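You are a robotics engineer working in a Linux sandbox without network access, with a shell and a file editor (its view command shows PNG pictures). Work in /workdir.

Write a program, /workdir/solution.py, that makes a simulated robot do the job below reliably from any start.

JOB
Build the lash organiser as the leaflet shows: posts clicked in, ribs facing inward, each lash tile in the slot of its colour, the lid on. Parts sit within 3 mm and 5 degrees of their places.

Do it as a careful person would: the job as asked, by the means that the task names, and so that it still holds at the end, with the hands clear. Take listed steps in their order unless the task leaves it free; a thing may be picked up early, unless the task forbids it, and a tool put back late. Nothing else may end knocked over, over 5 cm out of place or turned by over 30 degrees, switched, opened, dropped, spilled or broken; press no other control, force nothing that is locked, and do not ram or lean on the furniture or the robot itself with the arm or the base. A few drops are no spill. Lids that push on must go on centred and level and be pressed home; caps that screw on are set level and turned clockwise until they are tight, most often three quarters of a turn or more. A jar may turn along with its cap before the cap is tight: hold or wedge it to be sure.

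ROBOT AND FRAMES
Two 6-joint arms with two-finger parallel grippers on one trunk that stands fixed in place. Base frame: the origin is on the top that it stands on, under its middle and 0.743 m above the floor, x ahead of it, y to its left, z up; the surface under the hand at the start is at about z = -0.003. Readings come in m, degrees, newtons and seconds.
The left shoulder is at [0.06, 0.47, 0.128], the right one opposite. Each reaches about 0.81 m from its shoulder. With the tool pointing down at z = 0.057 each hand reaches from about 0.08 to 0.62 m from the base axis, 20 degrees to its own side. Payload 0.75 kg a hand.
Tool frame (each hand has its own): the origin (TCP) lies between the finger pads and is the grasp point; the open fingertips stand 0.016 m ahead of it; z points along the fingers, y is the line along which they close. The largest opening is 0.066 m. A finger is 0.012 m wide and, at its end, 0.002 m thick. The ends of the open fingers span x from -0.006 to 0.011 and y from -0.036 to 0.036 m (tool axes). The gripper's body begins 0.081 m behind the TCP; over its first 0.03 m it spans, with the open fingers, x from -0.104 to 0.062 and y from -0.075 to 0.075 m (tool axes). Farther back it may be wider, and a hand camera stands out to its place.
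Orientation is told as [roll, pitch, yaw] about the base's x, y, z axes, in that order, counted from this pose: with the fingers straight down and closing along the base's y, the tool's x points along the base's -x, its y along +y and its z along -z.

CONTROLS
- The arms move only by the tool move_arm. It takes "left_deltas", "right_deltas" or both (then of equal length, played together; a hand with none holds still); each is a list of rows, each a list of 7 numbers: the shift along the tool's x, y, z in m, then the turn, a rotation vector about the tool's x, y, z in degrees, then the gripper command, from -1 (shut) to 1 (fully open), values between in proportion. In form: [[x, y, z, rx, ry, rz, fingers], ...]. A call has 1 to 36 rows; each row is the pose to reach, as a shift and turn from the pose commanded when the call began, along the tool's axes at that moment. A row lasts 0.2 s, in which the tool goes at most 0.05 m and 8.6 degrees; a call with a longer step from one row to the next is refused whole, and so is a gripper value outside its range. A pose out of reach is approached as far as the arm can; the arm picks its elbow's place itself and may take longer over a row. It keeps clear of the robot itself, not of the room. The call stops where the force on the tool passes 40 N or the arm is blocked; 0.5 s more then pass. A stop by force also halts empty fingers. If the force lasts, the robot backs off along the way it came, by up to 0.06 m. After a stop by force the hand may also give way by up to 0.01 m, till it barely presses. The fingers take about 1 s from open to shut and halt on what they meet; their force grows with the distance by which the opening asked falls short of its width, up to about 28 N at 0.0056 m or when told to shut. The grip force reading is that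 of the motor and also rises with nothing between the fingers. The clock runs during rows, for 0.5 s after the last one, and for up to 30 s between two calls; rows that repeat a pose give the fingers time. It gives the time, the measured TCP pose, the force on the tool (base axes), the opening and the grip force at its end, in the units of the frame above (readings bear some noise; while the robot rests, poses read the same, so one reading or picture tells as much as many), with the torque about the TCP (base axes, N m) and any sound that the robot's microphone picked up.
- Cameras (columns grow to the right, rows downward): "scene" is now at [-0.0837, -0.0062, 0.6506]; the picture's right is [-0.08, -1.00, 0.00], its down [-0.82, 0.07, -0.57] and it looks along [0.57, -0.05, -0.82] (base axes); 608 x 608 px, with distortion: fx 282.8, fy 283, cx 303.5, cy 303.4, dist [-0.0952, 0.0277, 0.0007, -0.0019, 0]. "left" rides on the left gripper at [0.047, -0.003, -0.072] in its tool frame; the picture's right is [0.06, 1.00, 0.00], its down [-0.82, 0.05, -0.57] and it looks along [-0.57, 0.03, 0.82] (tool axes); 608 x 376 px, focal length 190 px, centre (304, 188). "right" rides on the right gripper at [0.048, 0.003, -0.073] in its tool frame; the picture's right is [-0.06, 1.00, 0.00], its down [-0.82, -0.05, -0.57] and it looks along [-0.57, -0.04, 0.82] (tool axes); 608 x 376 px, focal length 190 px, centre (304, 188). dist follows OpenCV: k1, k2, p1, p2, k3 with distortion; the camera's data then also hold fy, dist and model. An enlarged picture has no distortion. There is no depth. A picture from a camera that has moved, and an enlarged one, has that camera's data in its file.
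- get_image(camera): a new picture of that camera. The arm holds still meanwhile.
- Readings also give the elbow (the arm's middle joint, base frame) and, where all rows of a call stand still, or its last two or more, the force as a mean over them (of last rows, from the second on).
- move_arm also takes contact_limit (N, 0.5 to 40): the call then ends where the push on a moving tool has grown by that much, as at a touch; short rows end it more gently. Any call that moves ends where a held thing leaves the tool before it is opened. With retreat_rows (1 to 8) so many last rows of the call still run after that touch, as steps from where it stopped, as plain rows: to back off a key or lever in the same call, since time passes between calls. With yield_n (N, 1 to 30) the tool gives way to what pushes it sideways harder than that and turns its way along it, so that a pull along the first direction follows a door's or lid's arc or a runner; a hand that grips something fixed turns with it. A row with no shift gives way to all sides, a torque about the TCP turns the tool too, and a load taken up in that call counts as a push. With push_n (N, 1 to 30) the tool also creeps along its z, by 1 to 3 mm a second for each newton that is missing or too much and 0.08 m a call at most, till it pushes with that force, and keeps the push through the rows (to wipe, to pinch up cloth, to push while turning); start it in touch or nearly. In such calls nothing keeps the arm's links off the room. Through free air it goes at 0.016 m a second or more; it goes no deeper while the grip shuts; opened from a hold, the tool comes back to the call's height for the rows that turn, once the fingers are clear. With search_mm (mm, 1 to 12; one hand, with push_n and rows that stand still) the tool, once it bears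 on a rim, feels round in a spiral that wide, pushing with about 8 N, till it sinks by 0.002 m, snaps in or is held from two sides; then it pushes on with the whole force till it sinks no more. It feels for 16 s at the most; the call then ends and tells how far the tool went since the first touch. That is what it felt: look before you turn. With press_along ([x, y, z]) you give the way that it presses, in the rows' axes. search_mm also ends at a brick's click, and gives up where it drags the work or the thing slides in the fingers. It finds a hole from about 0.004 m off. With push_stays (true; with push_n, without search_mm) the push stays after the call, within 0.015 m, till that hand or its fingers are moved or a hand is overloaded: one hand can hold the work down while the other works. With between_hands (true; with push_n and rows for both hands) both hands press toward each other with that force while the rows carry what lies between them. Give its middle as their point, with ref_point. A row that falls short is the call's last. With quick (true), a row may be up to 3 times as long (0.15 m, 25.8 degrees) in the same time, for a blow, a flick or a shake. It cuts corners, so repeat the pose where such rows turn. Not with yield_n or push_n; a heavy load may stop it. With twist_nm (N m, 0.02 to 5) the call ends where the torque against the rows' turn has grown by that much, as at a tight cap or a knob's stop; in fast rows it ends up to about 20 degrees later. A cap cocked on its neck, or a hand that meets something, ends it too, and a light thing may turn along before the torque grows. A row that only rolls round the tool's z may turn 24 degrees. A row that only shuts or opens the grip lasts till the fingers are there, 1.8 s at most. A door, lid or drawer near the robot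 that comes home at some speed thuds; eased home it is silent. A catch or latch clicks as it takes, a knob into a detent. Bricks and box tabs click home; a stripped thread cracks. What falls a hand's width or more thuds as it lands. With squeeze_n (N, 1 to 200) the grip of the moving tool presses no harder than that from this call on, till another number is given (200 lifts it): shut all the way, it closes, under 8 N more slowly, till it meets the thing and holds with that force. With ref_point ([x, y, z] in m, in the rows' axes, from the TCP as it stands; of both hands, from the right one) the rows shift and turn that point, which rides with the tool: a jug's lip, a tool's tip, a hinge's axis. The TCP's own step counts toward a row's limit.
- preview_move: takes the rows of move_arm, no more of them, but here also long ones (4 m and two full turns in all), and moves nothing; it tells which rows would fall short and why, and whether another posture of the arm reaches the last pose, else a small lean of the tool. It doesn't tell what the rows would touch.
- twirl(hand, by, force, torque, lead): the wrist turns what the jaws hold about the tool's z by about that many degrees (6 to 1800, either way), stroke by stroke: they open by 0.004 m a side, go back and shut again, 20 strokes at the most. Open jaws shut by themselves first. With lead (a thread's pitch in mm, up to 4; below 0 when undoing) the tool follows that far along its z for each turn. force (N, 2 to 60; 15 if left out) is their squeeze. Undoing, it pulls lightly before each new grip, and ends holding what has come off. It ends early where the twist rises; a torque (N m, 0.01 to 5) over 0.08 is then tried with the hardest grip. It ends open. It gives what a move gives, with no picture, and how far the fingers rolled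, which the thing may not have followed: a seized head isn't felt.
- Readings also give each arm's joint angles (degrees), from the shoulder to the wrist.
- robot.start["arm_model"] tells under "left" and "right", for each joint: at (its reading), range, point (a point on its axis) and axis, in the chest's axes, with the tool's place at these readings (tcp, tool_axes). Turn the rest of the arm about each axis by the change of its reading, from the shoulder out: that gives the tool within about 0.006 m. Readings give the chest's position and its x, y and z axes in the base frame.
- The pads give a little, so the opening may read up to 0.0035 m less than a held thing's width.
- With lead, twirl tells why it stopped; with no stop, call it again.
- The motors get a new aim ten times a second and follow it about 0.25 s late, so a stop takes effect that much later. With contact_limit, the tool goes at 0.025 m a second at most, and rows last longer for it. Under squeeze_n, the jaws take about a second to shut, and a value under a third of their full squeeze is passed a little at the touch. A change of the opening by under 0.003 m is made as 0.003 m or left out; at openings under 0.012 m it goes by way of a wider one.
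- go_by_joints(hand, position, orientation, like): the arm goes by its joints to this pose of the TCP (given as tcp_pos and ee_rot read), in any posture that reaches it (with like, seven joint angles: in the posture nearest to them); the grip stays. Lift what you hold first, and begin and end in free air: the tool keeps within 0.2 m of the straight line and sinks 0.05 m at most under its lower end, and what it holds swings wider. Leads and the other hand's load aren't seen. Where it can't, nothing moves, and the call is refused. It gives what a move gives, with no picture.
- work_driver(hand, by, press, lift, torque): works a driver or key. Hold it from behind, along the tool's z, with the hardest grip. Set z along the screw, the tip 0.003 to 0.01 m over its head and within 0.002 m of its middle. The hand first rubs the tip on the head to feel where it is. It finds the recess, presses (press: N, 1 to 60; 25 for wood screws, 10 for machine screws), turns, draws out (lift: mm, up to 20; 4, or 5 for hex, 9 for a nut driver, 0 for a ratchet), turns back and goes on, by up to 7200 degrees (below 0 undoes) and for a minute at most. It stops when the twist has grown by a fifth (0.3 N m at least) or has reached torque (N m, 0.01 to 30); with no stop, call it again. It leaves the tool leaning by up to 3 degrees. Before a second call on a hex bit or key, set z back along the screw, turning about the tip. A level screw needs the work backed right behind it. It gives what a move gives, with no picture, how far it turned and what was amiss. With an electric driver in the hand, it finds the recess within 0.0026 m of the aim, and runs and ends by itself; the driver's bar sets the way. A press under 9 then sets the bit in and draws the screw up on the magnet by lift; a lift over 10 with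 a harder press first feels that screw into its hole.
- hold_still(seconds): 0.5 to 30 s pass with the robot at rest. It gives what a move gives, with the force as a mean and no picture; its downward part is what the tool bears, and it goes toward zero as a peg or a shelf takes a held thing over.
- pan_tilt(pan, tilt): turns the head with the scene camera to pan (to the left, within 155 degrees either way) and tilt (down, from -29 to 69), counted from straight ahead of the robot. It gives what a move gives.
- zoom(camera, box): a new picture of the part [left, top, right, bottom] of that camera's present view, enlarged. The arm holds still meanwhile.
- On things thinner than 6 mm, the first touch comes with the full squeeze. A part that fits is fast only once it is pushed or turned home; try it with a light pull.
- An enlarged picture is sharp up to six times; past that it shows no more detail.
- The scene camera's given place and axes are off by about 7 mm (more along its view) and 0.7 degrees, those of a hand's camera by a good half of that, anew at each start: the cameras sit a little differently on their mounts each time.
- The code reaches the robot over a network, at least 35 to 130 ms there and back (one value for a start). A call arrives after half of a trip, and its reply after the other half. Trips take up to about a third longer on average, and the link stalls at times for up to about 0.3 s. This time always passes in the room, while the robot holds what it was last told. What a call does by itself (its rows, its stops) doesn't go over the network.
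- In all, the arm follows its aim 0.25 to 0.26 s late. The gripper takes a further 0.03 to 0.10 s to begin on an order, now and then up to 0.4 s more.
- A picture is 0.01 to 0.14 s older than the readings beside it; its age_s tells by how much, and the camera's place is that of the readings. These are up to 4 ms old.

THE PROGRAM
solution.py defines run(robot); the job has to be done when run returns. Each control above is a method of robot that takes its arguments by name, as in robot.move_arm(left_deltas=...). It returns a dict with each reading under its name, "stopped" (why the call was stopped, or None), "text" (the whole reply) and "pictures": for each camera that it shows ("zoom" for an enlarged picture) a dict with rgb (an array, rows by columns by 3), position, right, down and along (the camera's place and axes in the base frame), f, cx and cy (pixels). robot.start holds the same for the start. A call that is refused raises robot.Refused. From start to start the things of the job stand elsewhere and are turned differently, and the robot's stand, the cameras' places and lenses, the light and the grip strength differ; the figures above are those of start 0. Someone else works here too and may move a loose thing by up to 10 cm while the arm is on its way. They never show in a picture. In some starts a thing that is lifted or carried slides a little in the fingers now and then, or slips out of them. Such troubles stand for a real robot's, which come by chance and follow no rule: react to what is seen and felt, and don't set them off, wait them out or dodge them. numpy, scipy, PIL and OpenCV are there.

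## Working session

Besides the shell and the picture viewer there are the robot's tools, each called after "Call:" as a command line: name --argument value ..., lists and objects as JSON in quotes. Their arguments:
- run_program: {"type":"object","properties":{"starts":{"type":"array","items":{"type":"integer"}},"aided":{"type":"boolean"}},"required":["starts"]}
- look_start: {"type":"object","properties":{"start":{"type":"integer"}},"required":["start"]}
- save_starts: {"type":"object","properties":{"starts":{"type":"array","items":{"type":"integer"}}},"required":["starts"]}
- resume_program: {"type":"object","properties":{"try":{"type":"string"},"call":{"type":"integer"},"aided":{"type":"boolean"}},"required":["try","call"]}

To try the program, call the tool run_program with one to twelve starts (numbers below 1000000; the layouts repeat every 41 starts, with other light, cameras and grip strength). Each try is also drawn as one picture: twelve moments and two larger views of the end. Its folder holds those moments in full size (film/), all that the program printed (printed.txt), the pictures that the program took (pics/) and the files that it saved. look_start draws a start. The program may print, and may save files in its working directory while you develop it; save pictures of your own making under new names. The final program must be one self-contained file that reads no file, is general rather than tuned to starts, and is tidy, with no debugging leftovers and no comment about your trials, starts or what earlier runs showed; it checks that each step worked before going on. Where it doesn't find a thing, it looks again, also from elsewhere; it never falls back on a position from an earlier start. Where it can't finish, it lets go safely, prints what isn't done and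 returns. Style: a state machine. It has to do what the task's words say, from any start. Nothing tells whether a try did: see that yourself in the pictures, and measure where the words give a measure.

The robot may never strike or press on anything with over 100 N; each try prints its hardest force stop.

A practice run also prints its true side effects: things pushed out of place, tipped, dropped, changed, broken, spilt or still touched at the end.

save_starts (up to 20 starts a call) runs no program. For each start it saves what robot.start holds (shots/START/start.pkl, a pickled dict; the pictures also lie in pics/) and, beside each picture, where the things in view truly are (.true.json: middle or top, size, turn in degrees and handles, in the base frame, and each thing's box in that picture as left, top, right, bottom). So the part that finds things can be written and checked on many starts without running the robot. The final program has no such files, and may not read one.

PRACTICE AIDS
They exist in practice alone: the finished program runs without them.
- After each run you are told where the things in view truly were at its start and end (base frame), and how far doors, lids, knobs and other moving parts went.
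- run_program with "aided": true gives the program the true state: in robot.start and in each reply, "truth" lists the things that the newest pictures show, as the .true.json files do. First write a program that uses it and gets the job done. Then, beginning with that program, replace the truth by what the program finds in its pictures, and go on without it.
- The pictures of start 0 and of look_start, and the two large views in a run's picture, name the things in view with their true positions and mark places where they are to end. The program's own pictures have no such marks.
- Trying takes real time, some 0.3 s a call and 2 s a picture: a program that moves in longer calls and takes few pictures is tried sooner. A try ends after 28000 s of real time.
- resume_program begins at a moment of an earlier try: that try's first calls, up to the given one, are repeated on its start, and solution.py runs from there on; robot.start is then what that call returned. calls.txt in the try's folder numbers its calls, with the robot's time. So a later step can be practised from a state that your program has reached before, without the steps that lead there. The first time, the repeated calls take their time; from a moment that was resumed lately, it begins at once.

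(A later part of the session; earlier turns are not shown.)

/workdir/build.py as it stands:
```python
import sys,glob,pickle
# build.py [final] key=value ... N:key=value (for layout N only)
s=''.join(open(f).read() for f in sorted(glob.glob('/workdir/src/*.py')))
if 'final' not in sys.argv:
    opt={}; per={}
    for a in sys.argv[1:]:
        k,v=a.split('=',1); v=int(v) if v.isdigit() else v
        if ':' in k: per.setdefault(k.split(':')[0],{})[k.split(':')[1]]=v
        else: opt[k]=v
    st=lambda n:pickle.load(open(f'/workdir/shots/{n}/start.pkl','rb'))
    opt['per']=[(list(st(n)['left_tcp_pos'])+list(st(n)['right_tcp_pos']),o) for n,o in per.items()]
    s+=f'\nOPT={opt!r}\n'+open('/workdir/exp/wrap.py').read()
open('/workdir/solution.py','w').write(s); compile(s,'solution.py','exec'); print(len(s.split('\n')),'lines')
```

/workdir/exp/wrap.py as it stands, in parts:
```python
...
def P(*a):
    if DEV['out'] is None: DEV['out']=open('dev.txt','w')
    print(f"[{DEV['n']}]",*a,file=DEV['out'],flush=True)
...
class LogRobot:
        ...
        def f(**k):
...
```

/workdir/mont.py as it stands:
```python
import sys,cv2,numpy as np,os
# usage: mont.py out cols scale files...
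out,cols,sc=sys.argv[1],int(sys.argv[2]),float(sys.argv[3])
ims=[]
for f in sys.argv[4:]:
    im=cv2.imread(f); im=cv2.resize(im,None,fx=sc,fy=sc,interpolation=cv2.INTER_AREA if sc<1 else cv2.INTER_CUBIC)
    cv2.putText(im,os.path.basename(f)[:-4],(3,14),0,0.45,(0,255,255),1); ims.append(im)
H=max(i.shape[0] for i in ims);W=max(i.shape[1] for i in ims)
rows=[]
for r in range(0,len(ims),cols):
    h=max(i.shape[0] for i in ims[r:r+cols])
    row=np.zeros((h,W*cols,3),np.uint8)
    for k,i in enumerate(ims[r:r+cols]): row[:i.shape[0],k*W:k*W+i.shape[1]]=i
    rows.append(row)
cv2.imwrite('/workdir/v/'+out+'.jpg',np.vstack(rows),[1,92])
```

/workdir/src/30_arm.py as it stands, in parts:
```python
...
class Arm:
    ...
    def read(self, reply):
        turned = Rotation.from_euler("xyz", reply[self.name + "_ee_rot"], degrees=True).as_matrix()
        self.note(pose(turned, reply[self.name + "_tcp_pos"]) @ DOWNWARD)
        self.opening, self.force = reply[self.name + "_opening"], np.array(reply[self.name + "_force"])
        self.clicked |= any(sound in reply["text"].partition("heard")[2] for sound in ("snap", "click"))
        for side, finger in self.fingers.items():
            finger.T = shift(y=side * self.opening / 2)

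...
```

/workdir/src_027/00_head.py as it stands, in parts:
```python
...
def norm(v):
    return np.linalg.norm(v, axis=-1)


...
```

```bash
cd /workdir && ./sm 028 && cp -r src src_028 && grep -c "out of reach" runs/028_*/dev.txt | grep -v ':0'; ./lg 028_start179 0 9999 | grep -B8 -A10 'SETBACK' | cut -c1-200
```

```text
028_start169: [37]('the post is not where it was') [53]found [65]H [123]H [175]H [228]set_down [247]found [259]H [308](right hand): the held thing left the tool [308]('the side panel has slipped out') [328]found [454]H [473]H [517]B [518]H [537]H [992]finish 
028_start170: [32]D [95]H [145]H [194]H [365]H [384]H [851]finish 
028_start176: [32]D [96]H [736]finish 
028_start177: [32]D [91]H [727]finish 
028_start178: [32]D [179]H [787]finish 
028_start179: [32]D [157]H [468]('the red tile is not where it was') [483]found [757]finish 
028_start180: [32]D [50]D [178]H [327]B [767]finish 
028_start181: [32]D [90]FLIP [100]H [181]H [349]H [368]H [808](right hand): the held thing left the tool [808]('the lid has slipped out') [829]found [867]finish 
028_start182: [32]D [98]H [178]FLIP [192]H [793]finish 
028_start183: [32]D [77]H [132]H [182]set_down [201]found [205]('the post is not where it was') [221]found [269]H [847]finish 
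028_start214: [32]D [93]H [176]H [778]finish 
028_start223: [32]D [36]('the foot is not where it was') [42]D [122]H [206]H [802]finish 
[461] release 
[463] inspect 
[466] fit ok sup 0.8 n 2951 foot:0.9/211 *orange tile:0.7/259
[466] settled orange tile [-0.2 0.8 0.0 0.5 -0.0 0.2 ]
[466] choose done 11 foot [253.2 -51.7 7.1] 175.9 t=1134 cpu=50
[466] pick red tile at [353.9 148.7 -3.1] axis [0. -0.0 1. ] left pads [0. 0. 50.] tilt -20 open 17 q [-41. 31. 81. -14. 84. 138.]
[468] fit no sup 0.8 n 880 foot:0.7/67 *red tile:0.3/32
[468] fit no sup 0.8 n 877 foot:0.7/67 *red tile:0.3/32
[468] SETBACK Setback('the red tile is not where it was')
[468] recover 
[469] survey 
[472] fit ok sup 0.8 n 987 foot:0.8/73
[473] fit ok sup 0.8 n 949 foot:0.8/83
[475] fit ok sup 0.9 n 1314 foot:0.9/206
[475] search 
[480] fit ok sup 0.8 n 4066 foot:0.9/178
[483] fit ok sup 0.8 n 3500 foot:0.8/89
[483] fit ok sup 0.9 n 3727 foot:0.8/88
[483] HUNT red tile True [0.3 0.1] [353.6 148.7 29. ] up [-0. 0.0 1. ] {'([0.3, 0.1, 0.0], 5.0, 0)'}
```

```bash
cd /workdir && python3 build.py final && grep -n -i -E "truth|pickle|open\(|DEV |OPT\b|imwrite" solution.py; md5sum solution.py; tail -5 solution.py
```

```text
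1974 lines
917f4f98239f345ecb4441200925b86a  solution.py
            self.stand_aside(arm)


def run(robot):
    Job(robot).run()
```

Call:
run_program --starts '[20,21,22,23,24,25,26,27,28,29,30]'

```text
start 20: the program ran to its end; ended at 1194 s after 754 calls; force stops 0; side effects: none; picture: runs/029_start20/film.png
truly, at the start (base frame, m): organiser foot middle [0.356, -0.032, 0.011], turned 36.0 degrees; ribbed side panel middle [0.356, -0.33, 0.025], turned -92.0 degrees; end panel middle [0.268, -0.386, 0.025], turned -92.0 degrees; ribbed side panel middle [0.312, -0.329, 0.025], turned -92.0 degrees; end panel middle [0.271, -0.27, 0.025], turned -92.0 degrees; white lash tile middle [0.395, 0.27, 0.036], turned 3.0 degrees; yellow lash tile middle [0.398, 0.198, 0.036], turned 3.0 degrees; orange lash tile middle [0.391, 0.342, 0.036], turned 3.0 degrees; red lash tile middle [0.4, 0.174, 0.036], turned 3.0 degrees; pink lash tile middle [0.393, 0.294, 0.036], turned 3.0 degrees; purple lash tile middle [0.39, 0.366, 0.036], turned 3.0 degrees; blue lash tile middle [0.397, 0.222, 0.036], turned 3.0 degrees; teal lash tile middle [0.392, 0.318, 0.036], turned 3.0 degrees; green lash tile middle [0.396, 0.246, 0.036], turned 3.0 degrees; organiser lid middle [0.445, -0.333, 0.022], turned -92.0 degrees; corner post middle [0.225, 0.375, 0.037], turned 140.0 degrees
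truly, at the end (base frame, m): organiser foot middle [0.3, -0.02, 0.011], turned 6.0 degrees; ribbed side panel middle [0.294, 0.033, 0.035], turned -174.0 degrees; end panel middle [0.401, -0.005, 0.035], turned 96.0 degrees; ribbed side panel middle [0.304, -0.063, 0.035], turned 6.0 degrees; end panel middle [0.198, -0.026, 0.035], turned 96.0 degrees; white lash tile middle [0.22, -0.023, 0.046], turned -84.0 degrees; yellow lash tile middle [0.239, -0.02, 0.046], turned 96.0 degrees; orange lash tile middle [0.259, -0.018, 0.046], turned -84.0 degrees; red lash tile middle [0.28, -0.016, 0.046], turned 96.0 degrees; pink lash tile middle [0.3, -0.014, 0.046], turned -84.0 degrees; purple lash tile middle [0.319, -0.012, 0.046], turned -84.0 degrees; blue lash tile middle [0.339, -0.01, 0.046], turned 96.0 degrees; teal lash tile middle [0.359, -0.008, 0.046], turned -84.0 degrees; green lash tile middle [0.378, -0.007, 0.046], turned -84.0 degrees; organiser lid middle [0.3, -0.014, 0.091], turned 6.0 degrees; corner post middle [0.204, -0.075, 0.049], turned -175.0 degrees
The organiser is built.

start 21: the program ran to its end; ended at 1355 s after 875 calls; force stops 0; side effects: none; picture: runs/029_start21/film.png
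truly, at the start (base frame, m): organiser foot middle [0.345, -0.081, 0.01], turned -101.0 degrees; ribbed side panel middle [0.302, -0.374, 0.024], turned -95.0 degrees; end panel middle [0.211, -0.423, 0.024], turned -95.0 degrees; ribbed side panel middle [0.258, -0.37, 0.024], turned -95.0 degrees; end panel middle [0.221, -0.308, 0.024], turned -95.0 degrees; white lash tile middle [0.424, 0.189, 0.035], turned -5.0 degrees; yellow lash tile middle [0.417, 0.117, 0.035], turned -5.0 degrees; orange lash tile middle [0.43, 0.261, 0.035], turned -5.0 degrees; red lash tile middle [0.415, 0.093, 0.035], turned -5.0 degrees; pink lash tile middle [0.426, 0.213, 0.035], turned -5.0 degrees; purple lash tile middle [0.432, 0.284, 0.035], turned -5.0 degrees; blue lash tile middle [0.419, 0.141, 0.035], turned -5.0 degrees; teal lash tile middle [0.428, 0.237, 0.035], turned -5.0 degrees; green lash tile middle [0.421, 0.165, 0.035], turned -5.0 degrees; organiser lid middle [0.391, -0.382, 0.021], turned -95.0 degrees; corner post middle [0.245, 0.09, 0.037], turned 173.0 degrees
truly, at the end (base frame, m): organiser foot middle [0.25, -0.08, 0.01], turned -152.0 degrees; ribbed side panel middle [0.23, -0.041, 0.034], turned -152.0 degrees; end panel middle [0.163, -0.131, 0.034], turned -62.0 degrees; ribbed side panel middle [0.275, -0.126, 0.034], turned 28.0 degrees; end panel middle [0.342, -0.037, 0.034], turned 118.0 degrees; white lash tile middle [0.322, -0.046, 0.045], turned -62.0 degrees; yellow lash tile middle [0.305, -0.056, 0.045], turned -62.0 degrees; orange lash tile middle [0.287, -0.064, 0.045], turned -62.0 degrees; red lash tile middle [0.27, -0.074, 0.045], turned -62.0 degrees; pink lash tile middle [0.252, -0.084, 0.045], turned -62.0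 degrees; purple lash tile middle [0.235, -0.093, 0.045], turned -62.0 degrees; blue lash tile middle [0.217, -0.102, 0.045], turned -62.0 degrees; teal lash tile middle [0.199, -0.111, 0.045], turned -62.0 degrees; green lash tile middle [0.181, -0.121, 0.045], turned -62.0 degrees; organiser lid middle [0.252, -0.084, 0.09], turned 28.0 degrees; corner post middle [0.186, -0.176, 0.048], turned 28.0 degrees
pick: the post is not where it was
The organiser is built.

start 22: the program ran to its end; ended at 1381 s after 847 calls; force stops 0; side effects: none; picture: runs/029_start22/film.png
truly, at the start (base frame, m): organiser foot middle [0.351, 0.0, 0.006], turned 96.0 degrees; ribbed side panel middle [0.312, -0.315, 0.02], turned -85.0 degrees; end panel middle [0.231, -0.38, 0.02], turned -85.0 degrees; ribbed side panel middle [0.269, -0.319, 0.02], turned -85.0 degrees; end panel middle [0.222, -0.265, 0.02], turned -85.0 degrees; white lash tile middle [0.365, 0.28, 0.031], turned 2.0 degrees; yellow lash tile middle [0.367, 0.208, 0.031], turned 2.0 degrees; orange lash tile middle [0.363, 0.352, 0.031], turned 2.0 degrees; red lash tile middle [0.368, 0.184, 0.031], turned 2.0 degrees; pink lash tile middle [0.364, 0.304, 0.031], turned 2.0 degrees; purple lash tile middle [0.362, 0.376, 0.031], turned 2.0 degrees; blue lash tile middle [0.366, 0.232, 0.031], turned 2.0 degrees; teal lash tile middle [0.363, 0.328, 0.031], turned 2.0 degrees; green lash tile middle [0.366, 0.256, 0.031], turned 2.0 degrees; organiser lid middle [0.402, -0.308, 0.017], turned -85.0 degrees; corner post middle [0.086, 0.155, 0.002], turned -72.0 degrees
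truly, at the end (base frame, m): organiser foot middle [0.253, -0.026, 0.006], turned 26.0 degrees; ribbed side panel middle [0.271, -0.064, 0.03], turned 26.0 degrees; end panel middle [0.159, -0.065, 0.03], turned -64.0 degrees; ribbed side panel middle [0.229, 0.022, 0.03], turned -154.0 degrees; end panel middle [0.342, 0.024, 0.03], turned 116.0 degrees; white lash tile middle [0.178, -0.056, 0.041], turned -64.0 degrees; yellow lash tile middle [0.196, -0.047, 0.041], turned 116.0 degrees; orange lash tile middle [0.214, -0.039, 0.041], turned -64.0 degrees; red lash tile middle [0.232, -0.029, 0.041], turned 116.0 degrees; pink lash tile middle [0.25, -0.021, 0.041], turned -64.0 degrees; purple lash tile middle [0.268, -0.012, 0.041], turned -64.0 degrees; blue lash tile middle [0.287, -0.004, 0.041], turned 116.0 degrees; teal lash tile middle [0.304, 0.005, 0.041], turned -64.0 degrees; green lash tile middle [0.322, 0.014, 0.041], turned -64.0 degrees; organiser lid middle [0.25, -0.021, 0.086], turned 26.0 degrees; corner post middle [0.181, -0.111, 0.044], turned -64.0 degrees
hand_over: the left arm was stopped on its way
carry: the side panel has slipped out
The organiser is built.

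start 23: the program ran to its end; ended at 1253 s after 775 calls; force stops 0; side effects: none; picture: runs/029_start23/film.png
truly, at the start (base frame, m): organiser foot middle [0.289, -0.064, 0.006], turned -170.0 degrees; ribbed side panel middle [0.333, -0.37, 0.02], turned -84.0 degrees; end panel middle [0.254, -0.437, 0.02], turned -84.0 degrees; ribbed side panel middle [0.289, -0.375, 0.02], turned -84.0 degrees; end panel middle [0.241, -0.322, 0.02], turned -84.0 degrees; white lash tile middle [0.383, 0.212, 0.031], turned 2.0 degrees; yellow lash tile middle [0.386, 0.14, 0.031], turned 2.0 degrees; orange lash tile middle [0.381, 0.284, 0.031], turned 2.0 degrees; red lash tile middle [0.386, 0.116, 0.031], turned 2.0 degrees; pink lash tile middle [0.383, 0.236, 0.031], turned 2.0 degrees; purple lash tile middle [0.38, 0.308, 0.031], turned 2.0 degrees; blue lash tile middle [0.385, 0.164, 0.031], turned 2.0 degrees; teal lash tile middle [0.382, 0.26, 0.031], turned 2.0 degrees; green lash tile middle [0.384, 0.188, 0.031], turned 2.0 degrees; organiser lid middle [0.422, -0.36, 0.017], turned -84.0 degrees; corner post middle [0.128, 0.15, 0.002], turned 155.0 degrees
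truly, at the end (base frame, m): organiser foot middle [0.289, -0.064, 0.006], turned -170.0 degrees; ribbed side panel middle [0.282, -0.021, 0.03], turned -170.0 degrees; end panel middle [0.19, -0.087, 0.03], turned -80.0 degrees; ribbed side panel middle [0.298, -0.116, 0.03], turned 10.0 degrees; end panel middle [0.39, -0.052, 0.03], turned 100.0 degrees; white lash tile middle [0.368, -0.055, 0.041], turned 100.0 degrees; yellow lash tile middle [0.349, -0.058, 0.041], turned -80.0 degrees; orange lash tile middle [0.329, -0.062, 0.041], turned -80.0 degrees; red lash tile middle [0.31, -0.067, 0.041], turned -80.0 degrees; pink lash tile middle [0.29, -0.069, 0.041], turned 100.0 degrees; purple lash tile middle [0.27, -0.072, 0.041], turned -80.0 degrees; blue lash tile middle [0.25, -0.076, 0.041], turned 100.0 degrees; teal lash tile middle [0.231, -0.079, 0.041], turned -80.0 degrees; green lash tile middle [0.211, -0.083, 0.041], turned 100.0 degrees; organiser lid middle [0.289, -0.069, 0.086], turned 10.0 degrees; corner post middle [0.399, -0.101, 0.043], turned -80.0 degrees
The organiser is built.

start 24: the program ran to its end; ended at 1247 s after 786 calls; force stops 0; side effects: none; picture: runs/029_start24/film.png
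truly, at the start (base frame, m): organiser foot middle [0.322, -0.039, 0.004], turned 166.0 degrees; ribbed side panel middle [0.288, -0.305, 0.018], turned -89.0 degrees; end panel middle [0.202, -0.364, 0.018], turned -89.0 degrees; ribbed side panel middle [0.244, -0.306, 0.018], turned -89.0 degrees; end panel middle [0.201, -0.248, 0.018], turned -89.0 degrees; white lash tile middle [0.372, 0.265, 0.029], turned -2.0 degrees; yellow lash tile middle [0.37, 0.193, 0.029], turned -2.0 degrees; orange lash tile middle [0.375, 0.337, 0.029], turned -2.0 degrees; red lash tile middle [0.369, 0.169, 0.029], turned -2.0 degrees; pink lash tile middle [0.373, 0.289, 0.029], turned -2.0 degrees; purple lash tile middle [0.376, 0.361, 0.029], turned -2.0 degrees; blue lash tile middle [0.371, 0.217, 0.029], turned -2.0 degrees; teal lash tile middle [0.374, 0.313, 0.029], turned -2.0 degrees; green lash tile middle [0.372, 0.241, 0.029], turned -2.0 degrees; organiser lid middle [0.377, -0.304, 0.015], turned -89.0 degrees; corner post middle [0.207, 0.18, 0.006], turned 142.0 degrees
truly, at the end (base frame, m): organiser foot middle [0.292, -0.028, 0.004], turned -180.0 degrees; ribbed side panel middle [0.293, 0.015, 0.028], turned -180.0 degrees; end panel middle [0.19, -0.034, 0.028], turned 90.0 degrees; ribbed side panel middle [0.293, -0.082, 0.028], turned 0.0 degrees; end panel middle [0.394, -0.033, 0.028], turned 90.0 degrees; white lash tile middle [0.373, -0.032, 0.039], turned -89.0 degrees; yellow lash tile middle [0.352, -0.032, 0.039], turned 90.0 degrees; orange lash tile middle [0.332, -0.032, 0.039], turned -90.0 degrees; red lash tile middle [0.312, -0.032, 0.039], turned 90.0 degrees; pink lash tile middle [0.293, -0.034, 0.039], turned -89.0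 degrees; purple lash tile middle [0.273, -0.035, 0.039], turned -89.0 degrees; blue lash tile middle [0.253, -0.034, 0.039], turned -90.0 degrees; teal lash tile middle [0.233, -0.033, 0.039], turned -90.0 degrees; green lash tile middle [0.213, -0.034, 0.039], turned -89.0 degrees; organiser lid middle [0.292, -0.033, 0.084], turned 0.0 degrees; corner post middle [0.395, -0.083, 0.041], turned 91.0 degrees
The organiser is built.

start 25: the program ran to its end; ended at 1317 s after 869 calls; force stops 0; side effects: none; picture: runs/029_start25/film.png
truly, at the start (base frame, m): organiser foot middle [0.349, -0.12, 0.004], turned 15.0 degrees; ribbed side panel middle [0.313, -0.369, 0.018], turned -93.0 degrees; end panel middle [0.224, -0.423, 0.018], turned -93.0 degrees; ribbed side panel middle [0.269, -0.367, 0.018], turned -93.0 degrees; end panel middle [0.23, -0.307, 0.018], turned -93.0 degrees; white lash tile middle [0.408, 0.207, 0.029], turned -3.0 degrees; yellow lash tile middle [0.405, 0.135, 0.029], turned -3.0 degrees; orange lash tile middle [0.411, 0.279, 0.029], turned -3.0 degrees; red lash tile middle [0.403, 0.111, 0.029], turned -3.0 degrees; pink lash tile middle [0.409, 0.231, 0.029], turned -3.0 degrees; purple lash tile middle [0.413, 0.303, 0.029], turned -3.0 degrees; blue lash tile middle [0.406, 0.159, 0.029], turned -3.0 degrees; teal lash tile middle [0.41, 0.255, 0.029], turned -3.0 degrees; green lash tile middle [0.407, 0.183, 0.029], turned -3.0 degrees; organiser lid middle [0.403, -0.373, 0.015], turned -93.0 degrees; corner post middle [0.072, 0.099, 0.0], turned -110.0 degrees
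truly, at the end (base frame, m): organiser foot middle [0.25, -0.111, 0.004], turned 20.0 degrees; ribbed side panel middle [0.265, -0.151, 0.028], turned 20.0 degrees; end panel middle [0.153, -0.141, 0.028], turned -70.0 degrees; ribbed side panel middle [0.231, -0.061, 0.028], turned -160.0 degrees; end panel middle [0.344, -0.071, 0.028], turned 110.0 degrees; white lash tile middle [0.173, -0.133, 0.039], turned -70.0 degrees; yellow lash tile middle [0.192, -0.126, 0.039], turned -70.0 degrees; orange lash tile middle [0.21, -0.119, 0.039], turned -70.0 degrees; red lash tile middle [0.229, -0.113, 0.039], turned -69.0 degrees; pink lash tile middle [0.248, -0.105, 0.039], turned -70.0 degrees; purple lash tile middle [0.266, -0.099, 0.039], turned -70.0 degrees; blue lash tile middle [0.286, -0.09, 0.039], turned -70.0 degrees; teal lash tile middle [0.305, -0.083, 0.039], turned -69.0 degrees; green lash tile middle [0.322, -0.077, 0.039], turned -70.0 degrees; organiser lid middle [0.248, -0.106, 0.084], turned -160.0 degrees; corner post middle [0.327, -0.024, 0.041], turned 110.0 degrees
The organiser is built.

start 26: the program ran to its end; ended at 1222 s after 766 calls; force stops 0; side effects: none; picture: runs/029_start26/film.png
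truly, at the start (base frame, m): organiser foot middle [0.294, -0.062, 0.004], turned -14.0 degrees; ribbed side panel middle [0.32, -0.345, 0.018], turned -85.0 degrees; end panel middle [0.239, -0.411, 0.018], turned -85.0 degrees; ribbed side panel middle [0.276, -0.349, 0.018], turned -85.0 degrees; end panel middle [0.228, -0.296, 0.018], turned -85.0 degrees; white lash tile middle [0.328, 0.248, 0.029], turned 4.0 degrees; yellow lash tile middle [0.334, 0.176, 0.029], turned 4.0 degrees; orange lash tile middle [0.323, 0.32, 0.029], turned 4.0 degrees; red lash tile middle [0.336, 0.152, 0.029], turned 4.0 degrees; pink lash tile middle [0.327, 0.272, 0.029], turned 4.0 degrees; purple lash tile middle [0.321, 0.344, 0.029], turned 4.0 degrees; blue lash tile middle [0.332, 0.2, 0.029], turned 4.0 degrees; teal lash tile middle [0.325, 0.296, 0.029], turned 4.0 degrees; green lash tile middle [0.33, 0.224, 0.029], turned 4.0 degrees; organiser lid middle [0.409, -0.337, 0.015], turned -85.0 degrees; corner post middle [0.014, 0.332, 0.0], turned 96.0 degrees
truly, at the end (base frame, m): organiser foot middle [0.268, -0.044, 0.004], turned -3.0 degrees; ribbed side panel middle [0.265, -0.087, 0.028], turned -3.0 degrees; end panel middle [0.166, -0.034, 0.028], turned 87.0 degrees; ribbed side panel middle [0.271, 0.009, 0.028], turned 177.0 degrees; end panel middle [0.37, -0.045, 0.028], turned 87.0 degrees; white lash tile middle [0.188, -0.035, 0.039], turned 87.0 degrees; yellow lash tile middle [0.208, -0.035, 0.039], turned 87.0 degrees; orange lash tile middle [0.228, -0.038, 0.039], turned -93.0 degrees; red lash tile middle [0.248, -0.036, 0.039], turned 87.0 degrees; pink lash tile middle [0.268, -0.039, 0.039], turned 87.0 degrees; purple lash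 tile middle [0.288, -0.039, 0.039], turned -93.0 degrees; blue lash tile middle [0.308, -0.041, 0.039], turned 87.0 degrees; teal lash tile middle [0.328, -0.041, 0.039], turned -93.0 degrees; green lash tile middle [0.348, -0.044, 0.039], turned 87.0 degrees; organiser lid middle [0.268, -0.039, 0.084], turned -4.0 degrees; corner post middle [0.367, -0.095, 0.042], turned 87.0 degrees
carry: the side panel has slipped out
The organiser is built.

start 27: the program ran to its end; ended at 1223 s after 799 calls; force stops 0; side effects: none; picture: runs/029_start27/film.png
truly, at the start (base frame, m): organiser foot middle [0.3, -0.009, 0.009], turned -96.0 degrees; ribbed side panel middle [0.297, -0.288, 0.023], turned -92.0 degrees; end panel middle [0.21, -0.343, 0.023], turned -92.0 degrees; ribbed side panel middle [0.253, -0.287, 0.023], turned -92.0 degrees; end panel middle [0.213, -0.227, 0.023], turned -92.0 degrees; white lash tile middle [0.418, 0.272, 0.034], turned -5.0 degrees; yellow lash tile middle [0.411, 0.201, 0.034], turned -5.0 degrees; orange lash tile middle [0.425, 0.344, 0.034], turned -5.0 degrees; red lash tile middle [0.409, 0.177, 0.034], turned -5.0 degrees; pink lash tile middle [0.42, 0.296, 0.034], turned -5.0 degrees; purple lash tile middle [0.427, 0.368, 0.034], turned -5.0 degrees; blue lash tile middle [0.414, 0.225, 0.034], turned -5.0 degrees; teal lash tile middle [0.422, 0.32, 0.034], turned -5.0 degrees; green lash tile middle [0.416, 0.248, 0.034], turned -5.0 degrees; organiser lid middle [0.387, -0.291, 0.02], turned -92.0 degrees; corner post middle [0.263, 0.286, 0.011], turned -6.0 degrees
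truly, at the end (base frame, m): organiser foot middle [0.251, 0.009, 0.009], turned -165.0 degrees; ribbed side panel middle [0.24, 0.051, 0.033], turned -165.0 degrees; end panel middle [0.351, 0.03, 0.033], turned 105.0 degrees; ribbed side panel middle [0.265, -0.042, 0.033], turned 15.0 degrees; end panel middle [0.154, -0.022, 0.033], turned -75.0 degrees; white lash tile middle [0.33, 0.025, 0.044], turned -75.0 degrees; yellow lash tile middle [0.31, 0.02, 0.044], turned -75.0 degrees; orange lash tile middle [0.291, 0.014, 0.044], turned -75.0 degrees; red lash tile middle [0.271, 0.01, 0.044], turned -75.0 degrees; pink lash tile middle [0.253, 0.004, 0.044], turned -75.0 degrees; purple lash tile middle [0.233, -0.001, 0.044], turned -75.0 degrees; blue lash tile middle [0.214, -0.006, 0.044], turned -75.0 degrees; teal lash tile middle [0.195, -0.011, 0.044], turned -75.0 degrees; green lash tile middle [0.175, -0.016, 0.044], turned -75.0 degrees; organiser lid middle [0.252, 0.004, 0.089], turned 15.0 degrees; corner post middle [0.166, -0.07, 0.046], turned 15.0 degrees
carry: the left arm was stopped on its way
The organiser is built.

start 28: the program ran to its end; ended at 1241 s after 789 calls; force stops 0; side effects: none; picture: runs/029_start28/film.png
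truly, at the start (base frame, m): organiser foot middle [0.393, -0.016, 0.007], turned 92.0 degrees; ribbed side panel middle [0.382, -0.339, 0.021], turned -81.0 degrees; end panel middle [0.305, -0.409, 0.021], turned -81.0 degrees; ribbed side panel middle [0.338, -0.346, 0.021], turned -81.0 degrees; end panel middle [0.288, -0.295, 0.021], turned -81.0 degrees; white lash tile middle [0.395, 0.281, 0.032], turned 5.0 degrees; yellow lash tile middle [0.401, 0.21, 0.032], turned 5.0 degrees; orange lash tile middle [0.388, 0.353, 0.032], turned 5.0 degrees; red lash tile middle [0.403, 0.186, 0.032], turned 5.0 degrees; pink lash tile middle [0.392, 0.305, 0.032], turned 5.0 degrees; purple lash tile middle [0.386, 0.377, 0.032], turned 5.0 degrees; blue lash tile middle [0.399, 0.233, 0.032], turned 5.0 degrees; teal lash tile middle [0.39, 0.329, 0.032], turned 5.0 degrees; green lash tile middle [0.397, 0.257, 0.032], turned 5.0 degrees; organiser lid middle [0.47, -0.326, 0.018], turned -81.0 degrees; corner post middle [0.231, 0.238, 0.009], turned 18.0 degrees
truly, at the end (base frame, m): organiser foot middle [0.259, -0.03, 0.007], turned 22.0 degrees; ribbed side panel middle [0.238, 0.019, 0.031], turned -158.0 degrees; end panel middle [0.162, -0.063, 0.031], turned 111.0 degrees; ribbed side panel middle [0.274, -0.071, 0.031], turned 22.0 degrees; end panel middle [0.351, 0.011, 0.031], turned 112.0 degrees; white lash tile middle [0.182, -0.055, 0.042], turned -68.0 degrees; yellow lash tile middle [0.2, -0.048, 0.042], turned 112.0 degrees; orange lash tile middle [0.219, -0.041, 0.042], turned -68.0 degrees; red lash tile middle [0.238, -0.033, 0.042], turned 112.0 degrees; pink lash tile middle [0.256, -0.026, 0.042], turned -68.0 degrees; purple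 lash tile middle [0.274, -0.019, 0.042], turned -68.0 degrees; blue lash tile middle [0.293, -0.012, 0.042], turned 112.0 degrees; teal lash tile middle [0.313, -0.004, 0.042], turned -68.0 degrees; green lash tile middle [0.33, 0.004, 0.042], turned -68.0 degrees; organiser lid middle [0.256, -0.026, 0.087], turned 22.0 degrees; corner post middle [0.18, -0.11, 0.045], turned 111.0 degrees
The organiser is built.

start 29: the program ran to its end; ended at 1333 s after 898 calls; force stops 0; side effects: none; picture: runs/029_start29/film.png
truly, at the start (base frame, m): organiser foot middle [0.304, 0.01, 0.009], turned 79.0 degrees; ribbed side panel middle [0.355, -0.292, 0.023], turned -85.0 degrees; end panel middle [0.275, -0.358, 0.023], turned -85.0 degrees; ribbed side panel middle [0.312, -0.296, 0.023], turned -85.0 degrees; end panel middle [0.264, -0.242, 0.023], turned -85.0 degrees; white lash tile middle [0.383, 0.302, 0.034], turned 4.0 degrees; yellow lash tile middle [0.388, 0.231, 0.034], turned 4.0 degrees; orange lash tile middle [0.379, 0.374, 0.034], turned 4.0 degrees; red lash tile middle [0.39, 0.207, 0.034], turned 4.0 degrees; pink lash tile middle [0.382, 0.326, 0.034], turned 4.0 degrees; purple lash tile middle [0.377, 0.398, 0.034], turned 4.0 degrees; blue lash tile middle [0.387, 0.255, 0.034], turned 4.0 degrees; teal lash tile middle [0.38, 0.35, 0.034], turned 4.0 degrees; green lash tile middle [0.385, 0.278, 0.034], turned 4.0 degrees; organiser lid middle [0.445, -0.284, 0.02], turned -85.0 degrees; corner post middle [0.117, 0.237, 0.005], turned 84.0 degrees
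truly, at the end (base frame, m): organiser foot middle [0.256, -0.032, 0.009], turned 25.0 degrees; ribbed side panel middle [0.234, 0.016, 0.033], turned -155.0 degrees; end panel middle [0.162, -0.072, 0.033], turned -65.0 degrees; ribbed side panel middle [0.275, -0.071, 0.033], turned 25.0 degrees; end panel middle [0.346, 0.016, 0.033], turned 115.0 degrees; white lash tile middle [0.181, -0.061, 0.044], turned -65.0 degrees; yellow lash tile middle [0.199, -0.052, 0.044], turned 115.0 degrees; orange lash tile middle [0.218, -0.044, 0.044], turned -65.0 degrees; red lash tile middle [0.236, -0.035, 0.044], turned 115.0 degrees; pink lash tile middle [0.253, -0.027, 0.044], turned -65.0 degrees; purple lash tile middle [0.272, -0.018, 0.044], turned -65.0 degrees; blue lash tile middle [0.29, -0.009, 0.044], turned -65.0 degrees; teal lash tile middle [0.308, -0.001, 0.044], turned -65.0 degrees; green lash tile middle [0.326, 0.008, 0.044], turned -65.0 degrees; organiser lid middle [0.253, -0.028, 0.09], turned 25.0 degrees; corner post middle [0.141, -0.026, 0.047], turned 25.0 degrees
enter: the right hand does not settle
The organiser is built.

start 30: the program ran to its end; ended at 1211 s after 787 calls; force stops 0; side effects: none; picture: runs/029_start30/film.png
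truly, at the start (base frame, m): organiser foot middle [0.333, -0.007, 0.007], turned -83.0 degrees; ribbed side panel middle [0.285, -0.283, 0.021], turned -93.0 degrees; end panel middle [0.196, -0.336, 0.021], turned -93.0 degrees; ribbed side panel middle [0.241, -0.28, 0.021], turned -93.0 degrees; end panel middle [0.202, -0.22, 0.021], turned -93.0 degrees; white lash tile middle [0.375, 0.295, 0.032], turned -2.0 degrees; yellow lash tile middle [0.372, 0.223, 0.032], turned -2.0 degrees; orange lash tile middle [0.377, 0.367, 0.032], turned -2.0 degrees; red lash tile middle [0.371, 0.199, 0.032], turned -2.0 degrees; pink lash tile middle [0.375, 0.319, 0.032], turned -2.0 degrees; purple lash tile middle [0.378, 0.391, 0.032], turned -2.0 degrees; blue lash tile middle [0.373, 0.247, 0.032], turned -2.0 degrees; teal lash tile middle [0.376, 0.343, 0.032], turned -2.0 degrees; green lash tile middle [0.374, 0.271, 0.032], turned -2.0 degrees; organiser lid middle [0.374, -0.287, 0.018], turned -93.0 degrees; corner post middle [0.199, 0.191, 0.033], turned 93.0 degrees
truly, at the end (base frame, m): organiser foot middle [0.259, 0.018, 0.007], turned -165.0 degrees; ribbed side panel middle [0.247, 0.06, 0.031], turned -165.0 degrees; end panel middle [0.161, -0.013, 0.031], turned 105.0 degrees; ribbed side panel middle [0.272, -0.033, 0.031], turned 15.0 degrees; end panel middle [0.359, 0.039, 0.031], turned -75.0 degrees; white lash tile middle [0.337, 0.034, 0.042], turned -75.0 degrees; yellow lash tile middle [0.317, 0.029, 0.042], turned -75.0 degrees; orange lash tile middle [0.298, 0.023, 0.042], turned -75.0 degrees; red lash tile middle [0.278, 0.019, 0.042], turned 105.0 degrees; pink lash tile middle [0.26, 0.013, 0.042], turned -75.0 degrees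; purple lash tile middle [0.24, 0.009, 0.042], turned -75.0 degrees; blue lash tile middle [0.221, 0.003, 0.042], turned -75.0 degrees; teal lash tile middle [0.202, -0.002, 0.042], turned -75.0 degrees; green lash tile middle [0.182, -0.006, 0.042], turned -75.0 degrees; organiser lid middle [0.259, 0.013, 0.087], turned 15.0 degrees; corner post middle [0.372, -0.008, 0.044], turned -165.0 degrees
The organiser is built.
```

```bash
cd /workdir && ls runs/029_start22 && ls runs/029_start22/pics | wc -l && ls runs/029_start22/pics | tail -8 && head -5 runs/029_start22/calls.txt | cut -c1-300; for d in runs/029_*; do echo "$d snaps $(grep -c -i -E 'snap|click' $d/calls.txt) thuds $(grep -c -i thud $d/calls.txt)"; grep -i -E 'stopp|thud|reach' $d/calls.txt | cut -c1-200; done
```

```text
calls.txt
film
film.png
pics
printed.txt
solution.py
562
899_zoom.json
899_zoom.png
902_zoom.json
902_zoom.png
903_zoom.json
903_zoom.png
904_zoom.json
904_zoom.png
1 0.8 s go_by_joints
2 1.7 s go_by_joints
3 7.3 s move_arm
4 15.1 s move_arm
5 18.5 s move_arm
runs/029_start20 snaps 0 thuds 0
runs/029_start21 snaps 0 thuds 0
runs/029_start22 snaps 0 thuds 0
runs/029_start23 snaps 0 thuds 0
runs/029_start24 snaps 0 thuds 0
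runs/029_start25 snaps 0 thuds 0
runs/029_start26 snaps 0 thuds 0
runs/029_start27 snaps 0 thuds 0
runs/029_start28 snaps 0 thuds 0
runs/029_start29 snaps 0 thuds 0
runs/029_start30 snaps 0 thuds 0
```

```bash
cd /workdir/v && cat > ../exp/measure.py <<'E'
import numpy as np,sys
# rows: foot, side, end, side, end, 9 tiles, lid, post as x y z yaw (mm, deg)
def check(txt):
  for line in txt.strip().split('\n'):
    n,rest=line.split(':'); P=np.array([[float(v) for v in p.split()] for p in rest.split(';')]); f=P[0]
    R=lambda a:np.array([[np.cos(a),-np.sin(a)],[np.sin(a),np.cos(a)]]); a=np.radians(f[3]); o=f[:2]+R(a)@[0,5]
    L=np.c_[(P[1:,:2]-o)@R(a),P[1:,2]-f[2],P[1:,3]-f[3]]; out=[]
    for k,(x,y,z,w) in enumerate(L):
        if k in(0,2): t=(0,48*np.sign(y),24,180*(y>0),360)
        elif k in(1,3): t=(102*np.sign(x),0,24,90,180)
        elif k<13: t=(20*(k-4)-80,0,35,90,180)
        elif k==13: t=(0,0,80,0,180)
        else: t=(102*np.sign(x),50*np.sign(y),37.7,0,90)
        out.append((np.linalg.norm(np.array([x,y,z])-t[:3]),abs((w-t[3]+t[4]/2)%t[4]-t[4]/2),abs(z-t[2])))
    print(n,'worst %.1f mm %.0f deg, height %.1f mm'%tuple(np.max(out,0)),len(out))
check(open(sys.argv[1]).read())
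E
cat > e029.txt <<'E'
20:300 -20 11 6;294 33 35 -174;401 -5 35 96;304 -63 35 6;198 -26 35 96;220 -23 46 -84;239 -20 46 96;259 -18 46 -84;280 -16 46 96;300 -14 46 -84;319 -12 46 -84;339 -10 46 96;359 -8 46 -84;378 -7 46 -84;300 -14 91 6;204 -75 49 -175
21:250 -80 10 -152;230 -41 34 -152;163 -131 34 -62;275 -126 34 28;342 -37 34 118;322 -46 45 -62;305 -56 45 -62;287 -64 45 -62;270 -74 45 -62;252 -84 45 -62;235 -93 45 -62;217 -102 45 -62;199 -111 45 -62;181 -121 45 -62;252 -84 90 28;186 -176 48 28
22:253 -26 6 26;271 -64 30 26;159 -65 30 -64;229 22 30 -154;342 24 30 116;178 -56 41 -64;196 -47 41 116;214 -39 41 -64;232 -29 41 116;250 -21 41 -64;268 -12 41 -64;287 -4 41 116;304 5 41 -64;322 14 41 -64;250 -21 86 26;181 -111 44 -64
23:289 -64 6 -170;282 -21 30 -170;190 -87 30 -80;298 -116 30 10;390 -52 30 100;368 -55 41 100;349 -58 41 -80;329 -62 41 -80;310 -67 41 -80;290 -69 41 100;270 -72 41 -80;250 -76 41 100;231 -79 41 -80;211 -83 41 100;289 -69 86 10;399 -101 43 -80
24:292 -28 4 -180;293 15 28 -180;190 -34 28 90;293 -82 28 0;394 -33 28 90;373 -32 39 -89;352 -32 39 90;332 -32 39 -90;312 -32 39 90;293 -34 39 -89;273 -35 39 -89;253 -34 39 -90;233 -33 39 -90;213 -34 39 -89;292 -33 84 0;395 -83 41 91
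25:250 -111 4 20;265 -151 28 20;153 -141 28 -70;231 -61 28 -160;344 -71 28 110;173 -133 39 -70;192 -126 39 -70;210 -119 39 -70;229 -113 39 -69;248 -105 39 -70;266 -99 39 -70;286 -90 39 -70;305 -83 39 -69;322 -77 39 -70;248 -106 84 -160;327 -24 41 110
26:268 -44 4 -3;265 -87 28 -3;166 -34 28 87;271 9 28 177;370 -45 28 87;188 -35 39 87;208 -35 39 87;228 -38 39 -93;248 -36 39 87;268 -39 39 87;288 -39 39 -93;308 -41 39 87;328 -41 39 -93;348 -44 39 87;268 -39 84 -4;367 -95 42 87
27:251 9 9 -165;240 51 33 -165;351 30 33 105;265 -42 33 15;154 -22 33 -75;330 25 44 -75;310 20 44 -75;291 14 44 -75;271 10 44 -75;253 4 44 -75;233 -1 44 -75;214 -6 44 -75;195 -11 44 -75;175 -16 44 -75;252 4 89 15;166 -70 46 15
28:259 -30 7 22;238 19 31 -158;162 -63 31 111;274 -71 31 22;351 11 31 112;182 -55 42 -68;200 -48 42 112;219 -41 42 -68;238 -33 42 112;256 -26 42 -68;274 -19 42 -68;293 -12 42 112;313 -4 42 -68;330 4 42 -68;256 -26 87 22;180 -110 45 111
29:256 -32 9 25;234 16 33 -155;162 -72 33 -65;275 -71 33 25;346 16 33 115;181 -61 44 -65;199 -52 44 115;218 -44 44 -65;236 -35 44 115;253 -27 44 -65;272 -18 44 -65;290 -9 44 -65;308 -1 44 -65;326 8 44 -65;253 -28 90 25;141 -26 47 25
30:259 18 7 -165;247 60 31 -165;161 -13 31 105;272 -33 31 15;359 39 31 -75;337 34 42 -75;317 29 42 -75;298 23 42 -75;278 19 42 105;260 13 42 -75;240 9 42 -75;221 3 42 -75;202 -2 42 -75;182 -6 42 -75;259 13 87 15;372 -8 44 -165
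E
python3 ../exp/measure.py e029.txt; cd ..; python3 mont.py end029 4 0.6 $(for d in runs/029_*; do ls $d/pics/*.png | sort -V | tail -3 | head -1; done); python3 mont.py end029b 3 0.75 $(for d in runs/029_*; do ls $d/pics/*.png | sort -V | tail -2 | head -1; done)
```

```text
20 worst 1.5 mm 1 deg, height 0.3 mm 15
21 worst 1.8 mm 0 deg, height 0.3 mm 15
22 worst 1.5 mm 0 deg, height 0.3 mm 15
23 worst 1.6 mm 0 deg, height 0.7 mm 15
24 worst 2.2 mm 1 deg, height 0.7 mm 15
25 worst 2.8 mm 1 deg, height 0.7 mm 15
26 worst 2.0 mm 1 deg, height 0.3 mm 15
27 worst 1.1 mm 0 deg, height 0.7 mm 15
28 worst 2.0 mm 1 deg, height 0.3 mm 15
29 worst 1.7 mm 0 deg, height 1.0 mm 15
30 worst 1.8 mm 0 deg, height 0.7 mm 15
```

View /workdir/v/end029b.jpg

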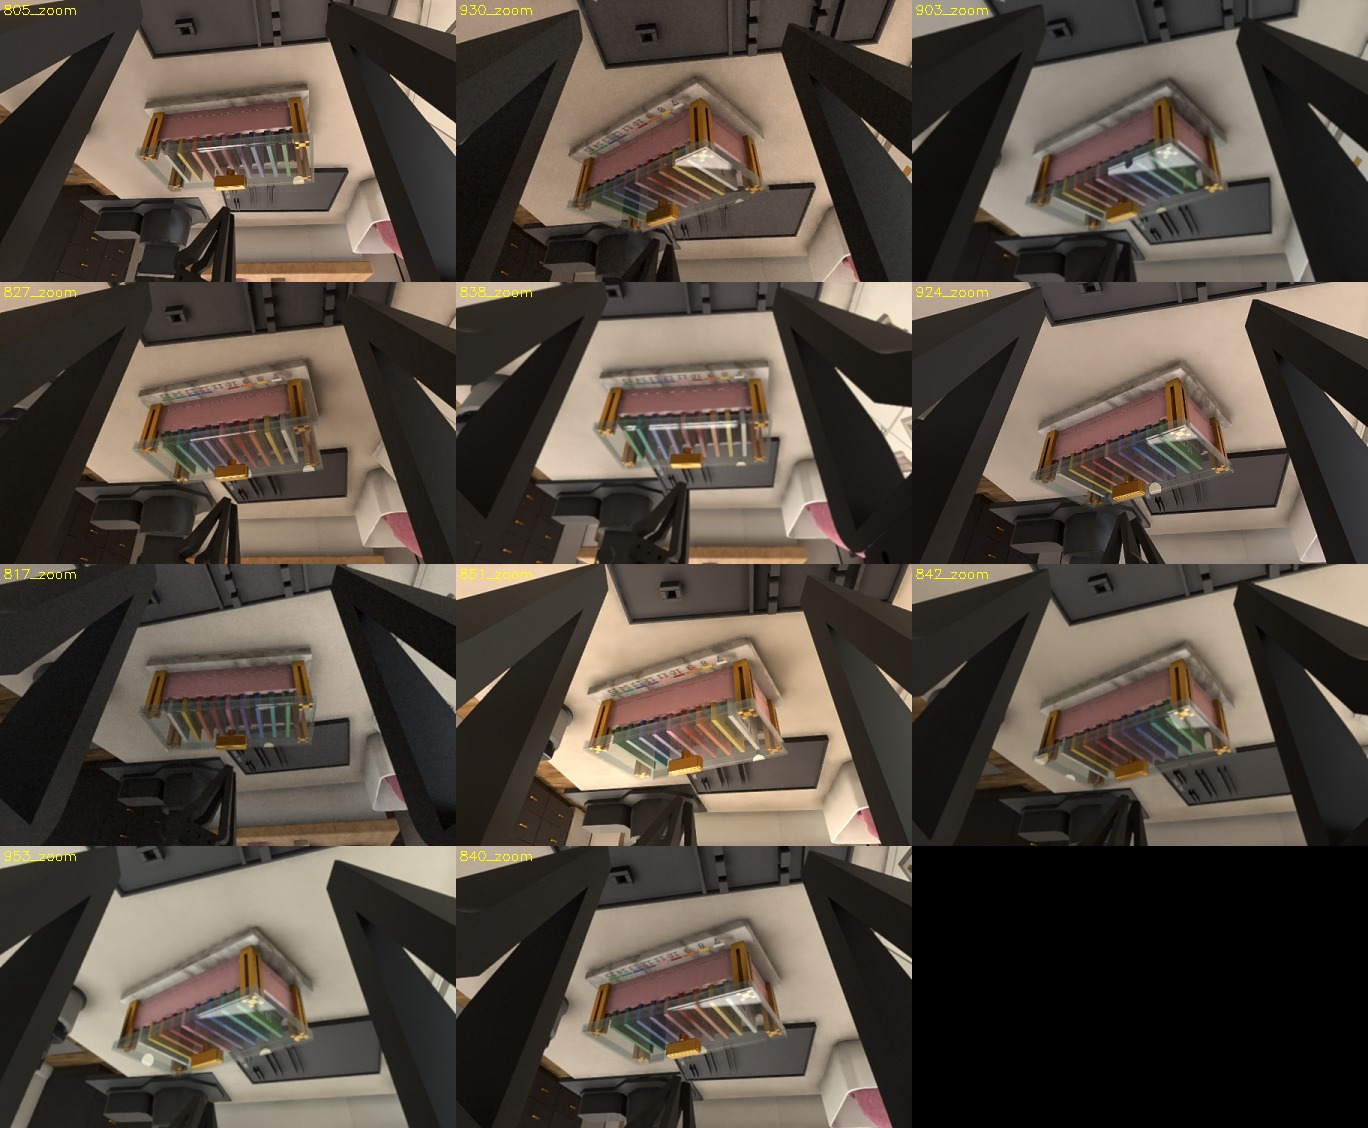

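```bash
cd /workdir && for s in 21 22 26 27 29; do echo "== $s: $(grep go_by_joints runs/029_start$s/calls.txt | awk '{printf "%s ",$1}')"; done; cat mont.py; cat runs/029_start22/pics/904_zoom.json | head -c 600; echo; for s in 22 27 29; do python3 - $s <<'E'
import sys,glob,os,re
d=f'/workdir/runs/029_start{sys.argv[1]}'; C=[l.split() for l in open(d+'/calls.txt')]
P=sorted((os.path.basename(p) for p in glob.glob(d+'/pics/*.png')),key=lambda p:int(p.split('_')[0]))
I=[c for c in C if c[-1] in('zoom','get_image')]; print(len(I),len(P),P[:5])
off=len(P)-len(I); m={c[0]:p for c,p in zip(I,P[off:])}
for k in [int(c[0]) for c in C[2:] if c[-1]=='go_by_joints'][::2]:
    print(k,' '.join(m.get(c[0],c[-1][0]).replace('.png','') for c in C[k-22:k+24]))
E
done
```

```text
== 21: 1 2 
== 22: 1 2 89 93 291 294 
== 26: 1 2 193 196 
== 27: 1 2 147 151 
== 29: 1 2 407 
import sys,cv2,numpy as np,os
# usage: mont.py out cols scale files...
out,cols,sc=sys.argv[1],int(sys.argv[2]),float(sys.argv[3])
ims=[]
for f in sys.argv[4:]:
    im=cv2.imread(f); im=cv2.resize(im,None,fx=sc,fy=sc,interpolation=cv2.INTER_AREA if sc<1 else cv2.INTER_CUBIC)
    cv2.putText(im,os.path.basename(f)[:-4],(3,14),0,0.45,(0,255,255),1); ims.append(im)
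H=max(i.shape[0] for i in ims);W=max(i.shape[1] for i in ims)
rows=[]
for r in range(0,len(ims),cols):
    h=max(i.shape[0] for i in ims[r:r+cols])
    row=np.zeros((h,W*cols,3),np.uint8)
    for k,i in enumerate(ims[r:r+cols]): row[:i.shape[0],k*W:k*W+i.shape[1]]=i
    rows.append(row)
cv2.imwrite('/workdir/v/'+out+'.jpg',np.vstack(rows),[1,92])
{"position": [0.1857, -0.0555, 0.195], "right": [-0.4, 0.9166, -0.0002], "down": [0.5187, 0.2265, 0.8245], "along": [0.7557, 0.3296, -0.566], "f": 190.1, "cx": 304.0, "cy": 188.0, "age_s": 0.043}
278 281 ['000_scene.png', '000_left.png', '000_right.png', '008_zoom.png', '009_zoom.png']
89 m m m 092_zoom 093_zoom m m m 099_left 100_zoom m m m m m m m m m m m g m m m g 120_zoom 121_zoom 122_zoom 123_zoom m m 127_zoom 128_zoom 129_zoom 130_zoom 131_zoom 132_zoom m m m 137_left 138_zoom m m m
291 m m m 315_zoom 316_zoom 317_zoom m m m 322_right m m m m m m m m m m m g m m g m 340_zoom 341_zoom 342_zoom 343_zoom m m 346_zoom 347_zoom 348_zoom 349_zoom 350_zoom 351_zoom m m 354_right m m m m m
254 257 ['000_scene.png', '000_left.png', '000_right.png', '008_zoom.png', '009_zoom.png']
147 m m m 156_zoom 158_zoom 159_zoom m m 163_left 164_zoom m m m m m m m m m m m g m m m g m 184_zoom 185_zoom 186_zoom 187_zoom m m 190_zoom 191_zoom 192_zoom 193_zoom 194_zoom 195_zoom m m m 200_left 201_zoom m m
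261 264 ['000_scene.png', '000_left.png', '000_right.png', '008_zoom.png', '009_zoom.png']
407 m m m m m m m m m m m m m m m m m m m m m g m 455_zoom 456_zoom 457_zoom 458_zoom m m m 462_right 463_zoom 464_zoom m m m m m m m m m 474_right 475_zoom 476_zoom m
```

```bash
cd /workdir && A=runs/029_start22/pics B=runs/029_start27/pics C=runs/029_start29/pics; ls $C/*.png | sort -V | awk -F/ '{n=$NF+0; if(n>380&&n<480) printf "%s ",$NF}'; echo; sed -n 365,410p runs/029_start29/calls.txt | tr '\n' ';' | sed 's/move_arm/m/g'; P=($(ls $C/*.png | sort -V | awk -F/ '$NF+0<450' | tail -3)); python3 mont.py ev029 4 0.55 $A/099_left.png $A/127_zoom.png $A/130_zoom.png $A/137_left.png $B/163_left.png $B/190_zoom.png $B/193_zoom.png $B/200_left.png ${P[@]} $C/463_zoom.png
```

```text
384_right.png 385_zoom.png 386_zoom.png 393_right.png 394_zoom.png 395_zoom.png 398_zoom.png 399_zoom.png 400_zoom.png 402_right.png 414_right.png 415_zoom.png 416_zoom.png 455_zoom.png 456_zoom.png 457_zoom.png 458_zoom.png 462_right.png 463_zoom.png 464_zoom.png 474_right.png 475_zoom.png 476_zoom.png 
365 597.1 s m;366 598.7 s m;367 601.0 s m;368 608.8 s m;369 611.8 s m;370 611.8 s get_image;371 611.9 s zoom;372 612.0 s zoom;373 614.2 s m;374 615.3 s m;375 616.1 s m;376 617.1 s m;377 617.8 s m;378 618.8 s m;379 619.7 s m;380 620.5 s m;381 621.5 s m;382 622.2 s m;383 623.4 s m;384 624.3 s m;385 625.3 s m;386 626.3 s m;387 627.2 s m;388 628.2 s m;389 629.1 s m;390 630.1 s m;391 631.1 s m;392 632.0 s m;393 633.0 s m;394 633.9 s m;395 634.9 s m;396 635.9 s m;397 636.8 s m;398 637.8 s m;399 638.7 s m;400 639.7 s m;401 640.7 s m;402 641.6 s m;403 642.6 s m;404 645.2 s m;405 649.5 s m;406 652.1 s m;407 652.9 s go_by_joints;408 659.0 s m;409 659.1 s zoom;410 659.5 s zoom;
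```

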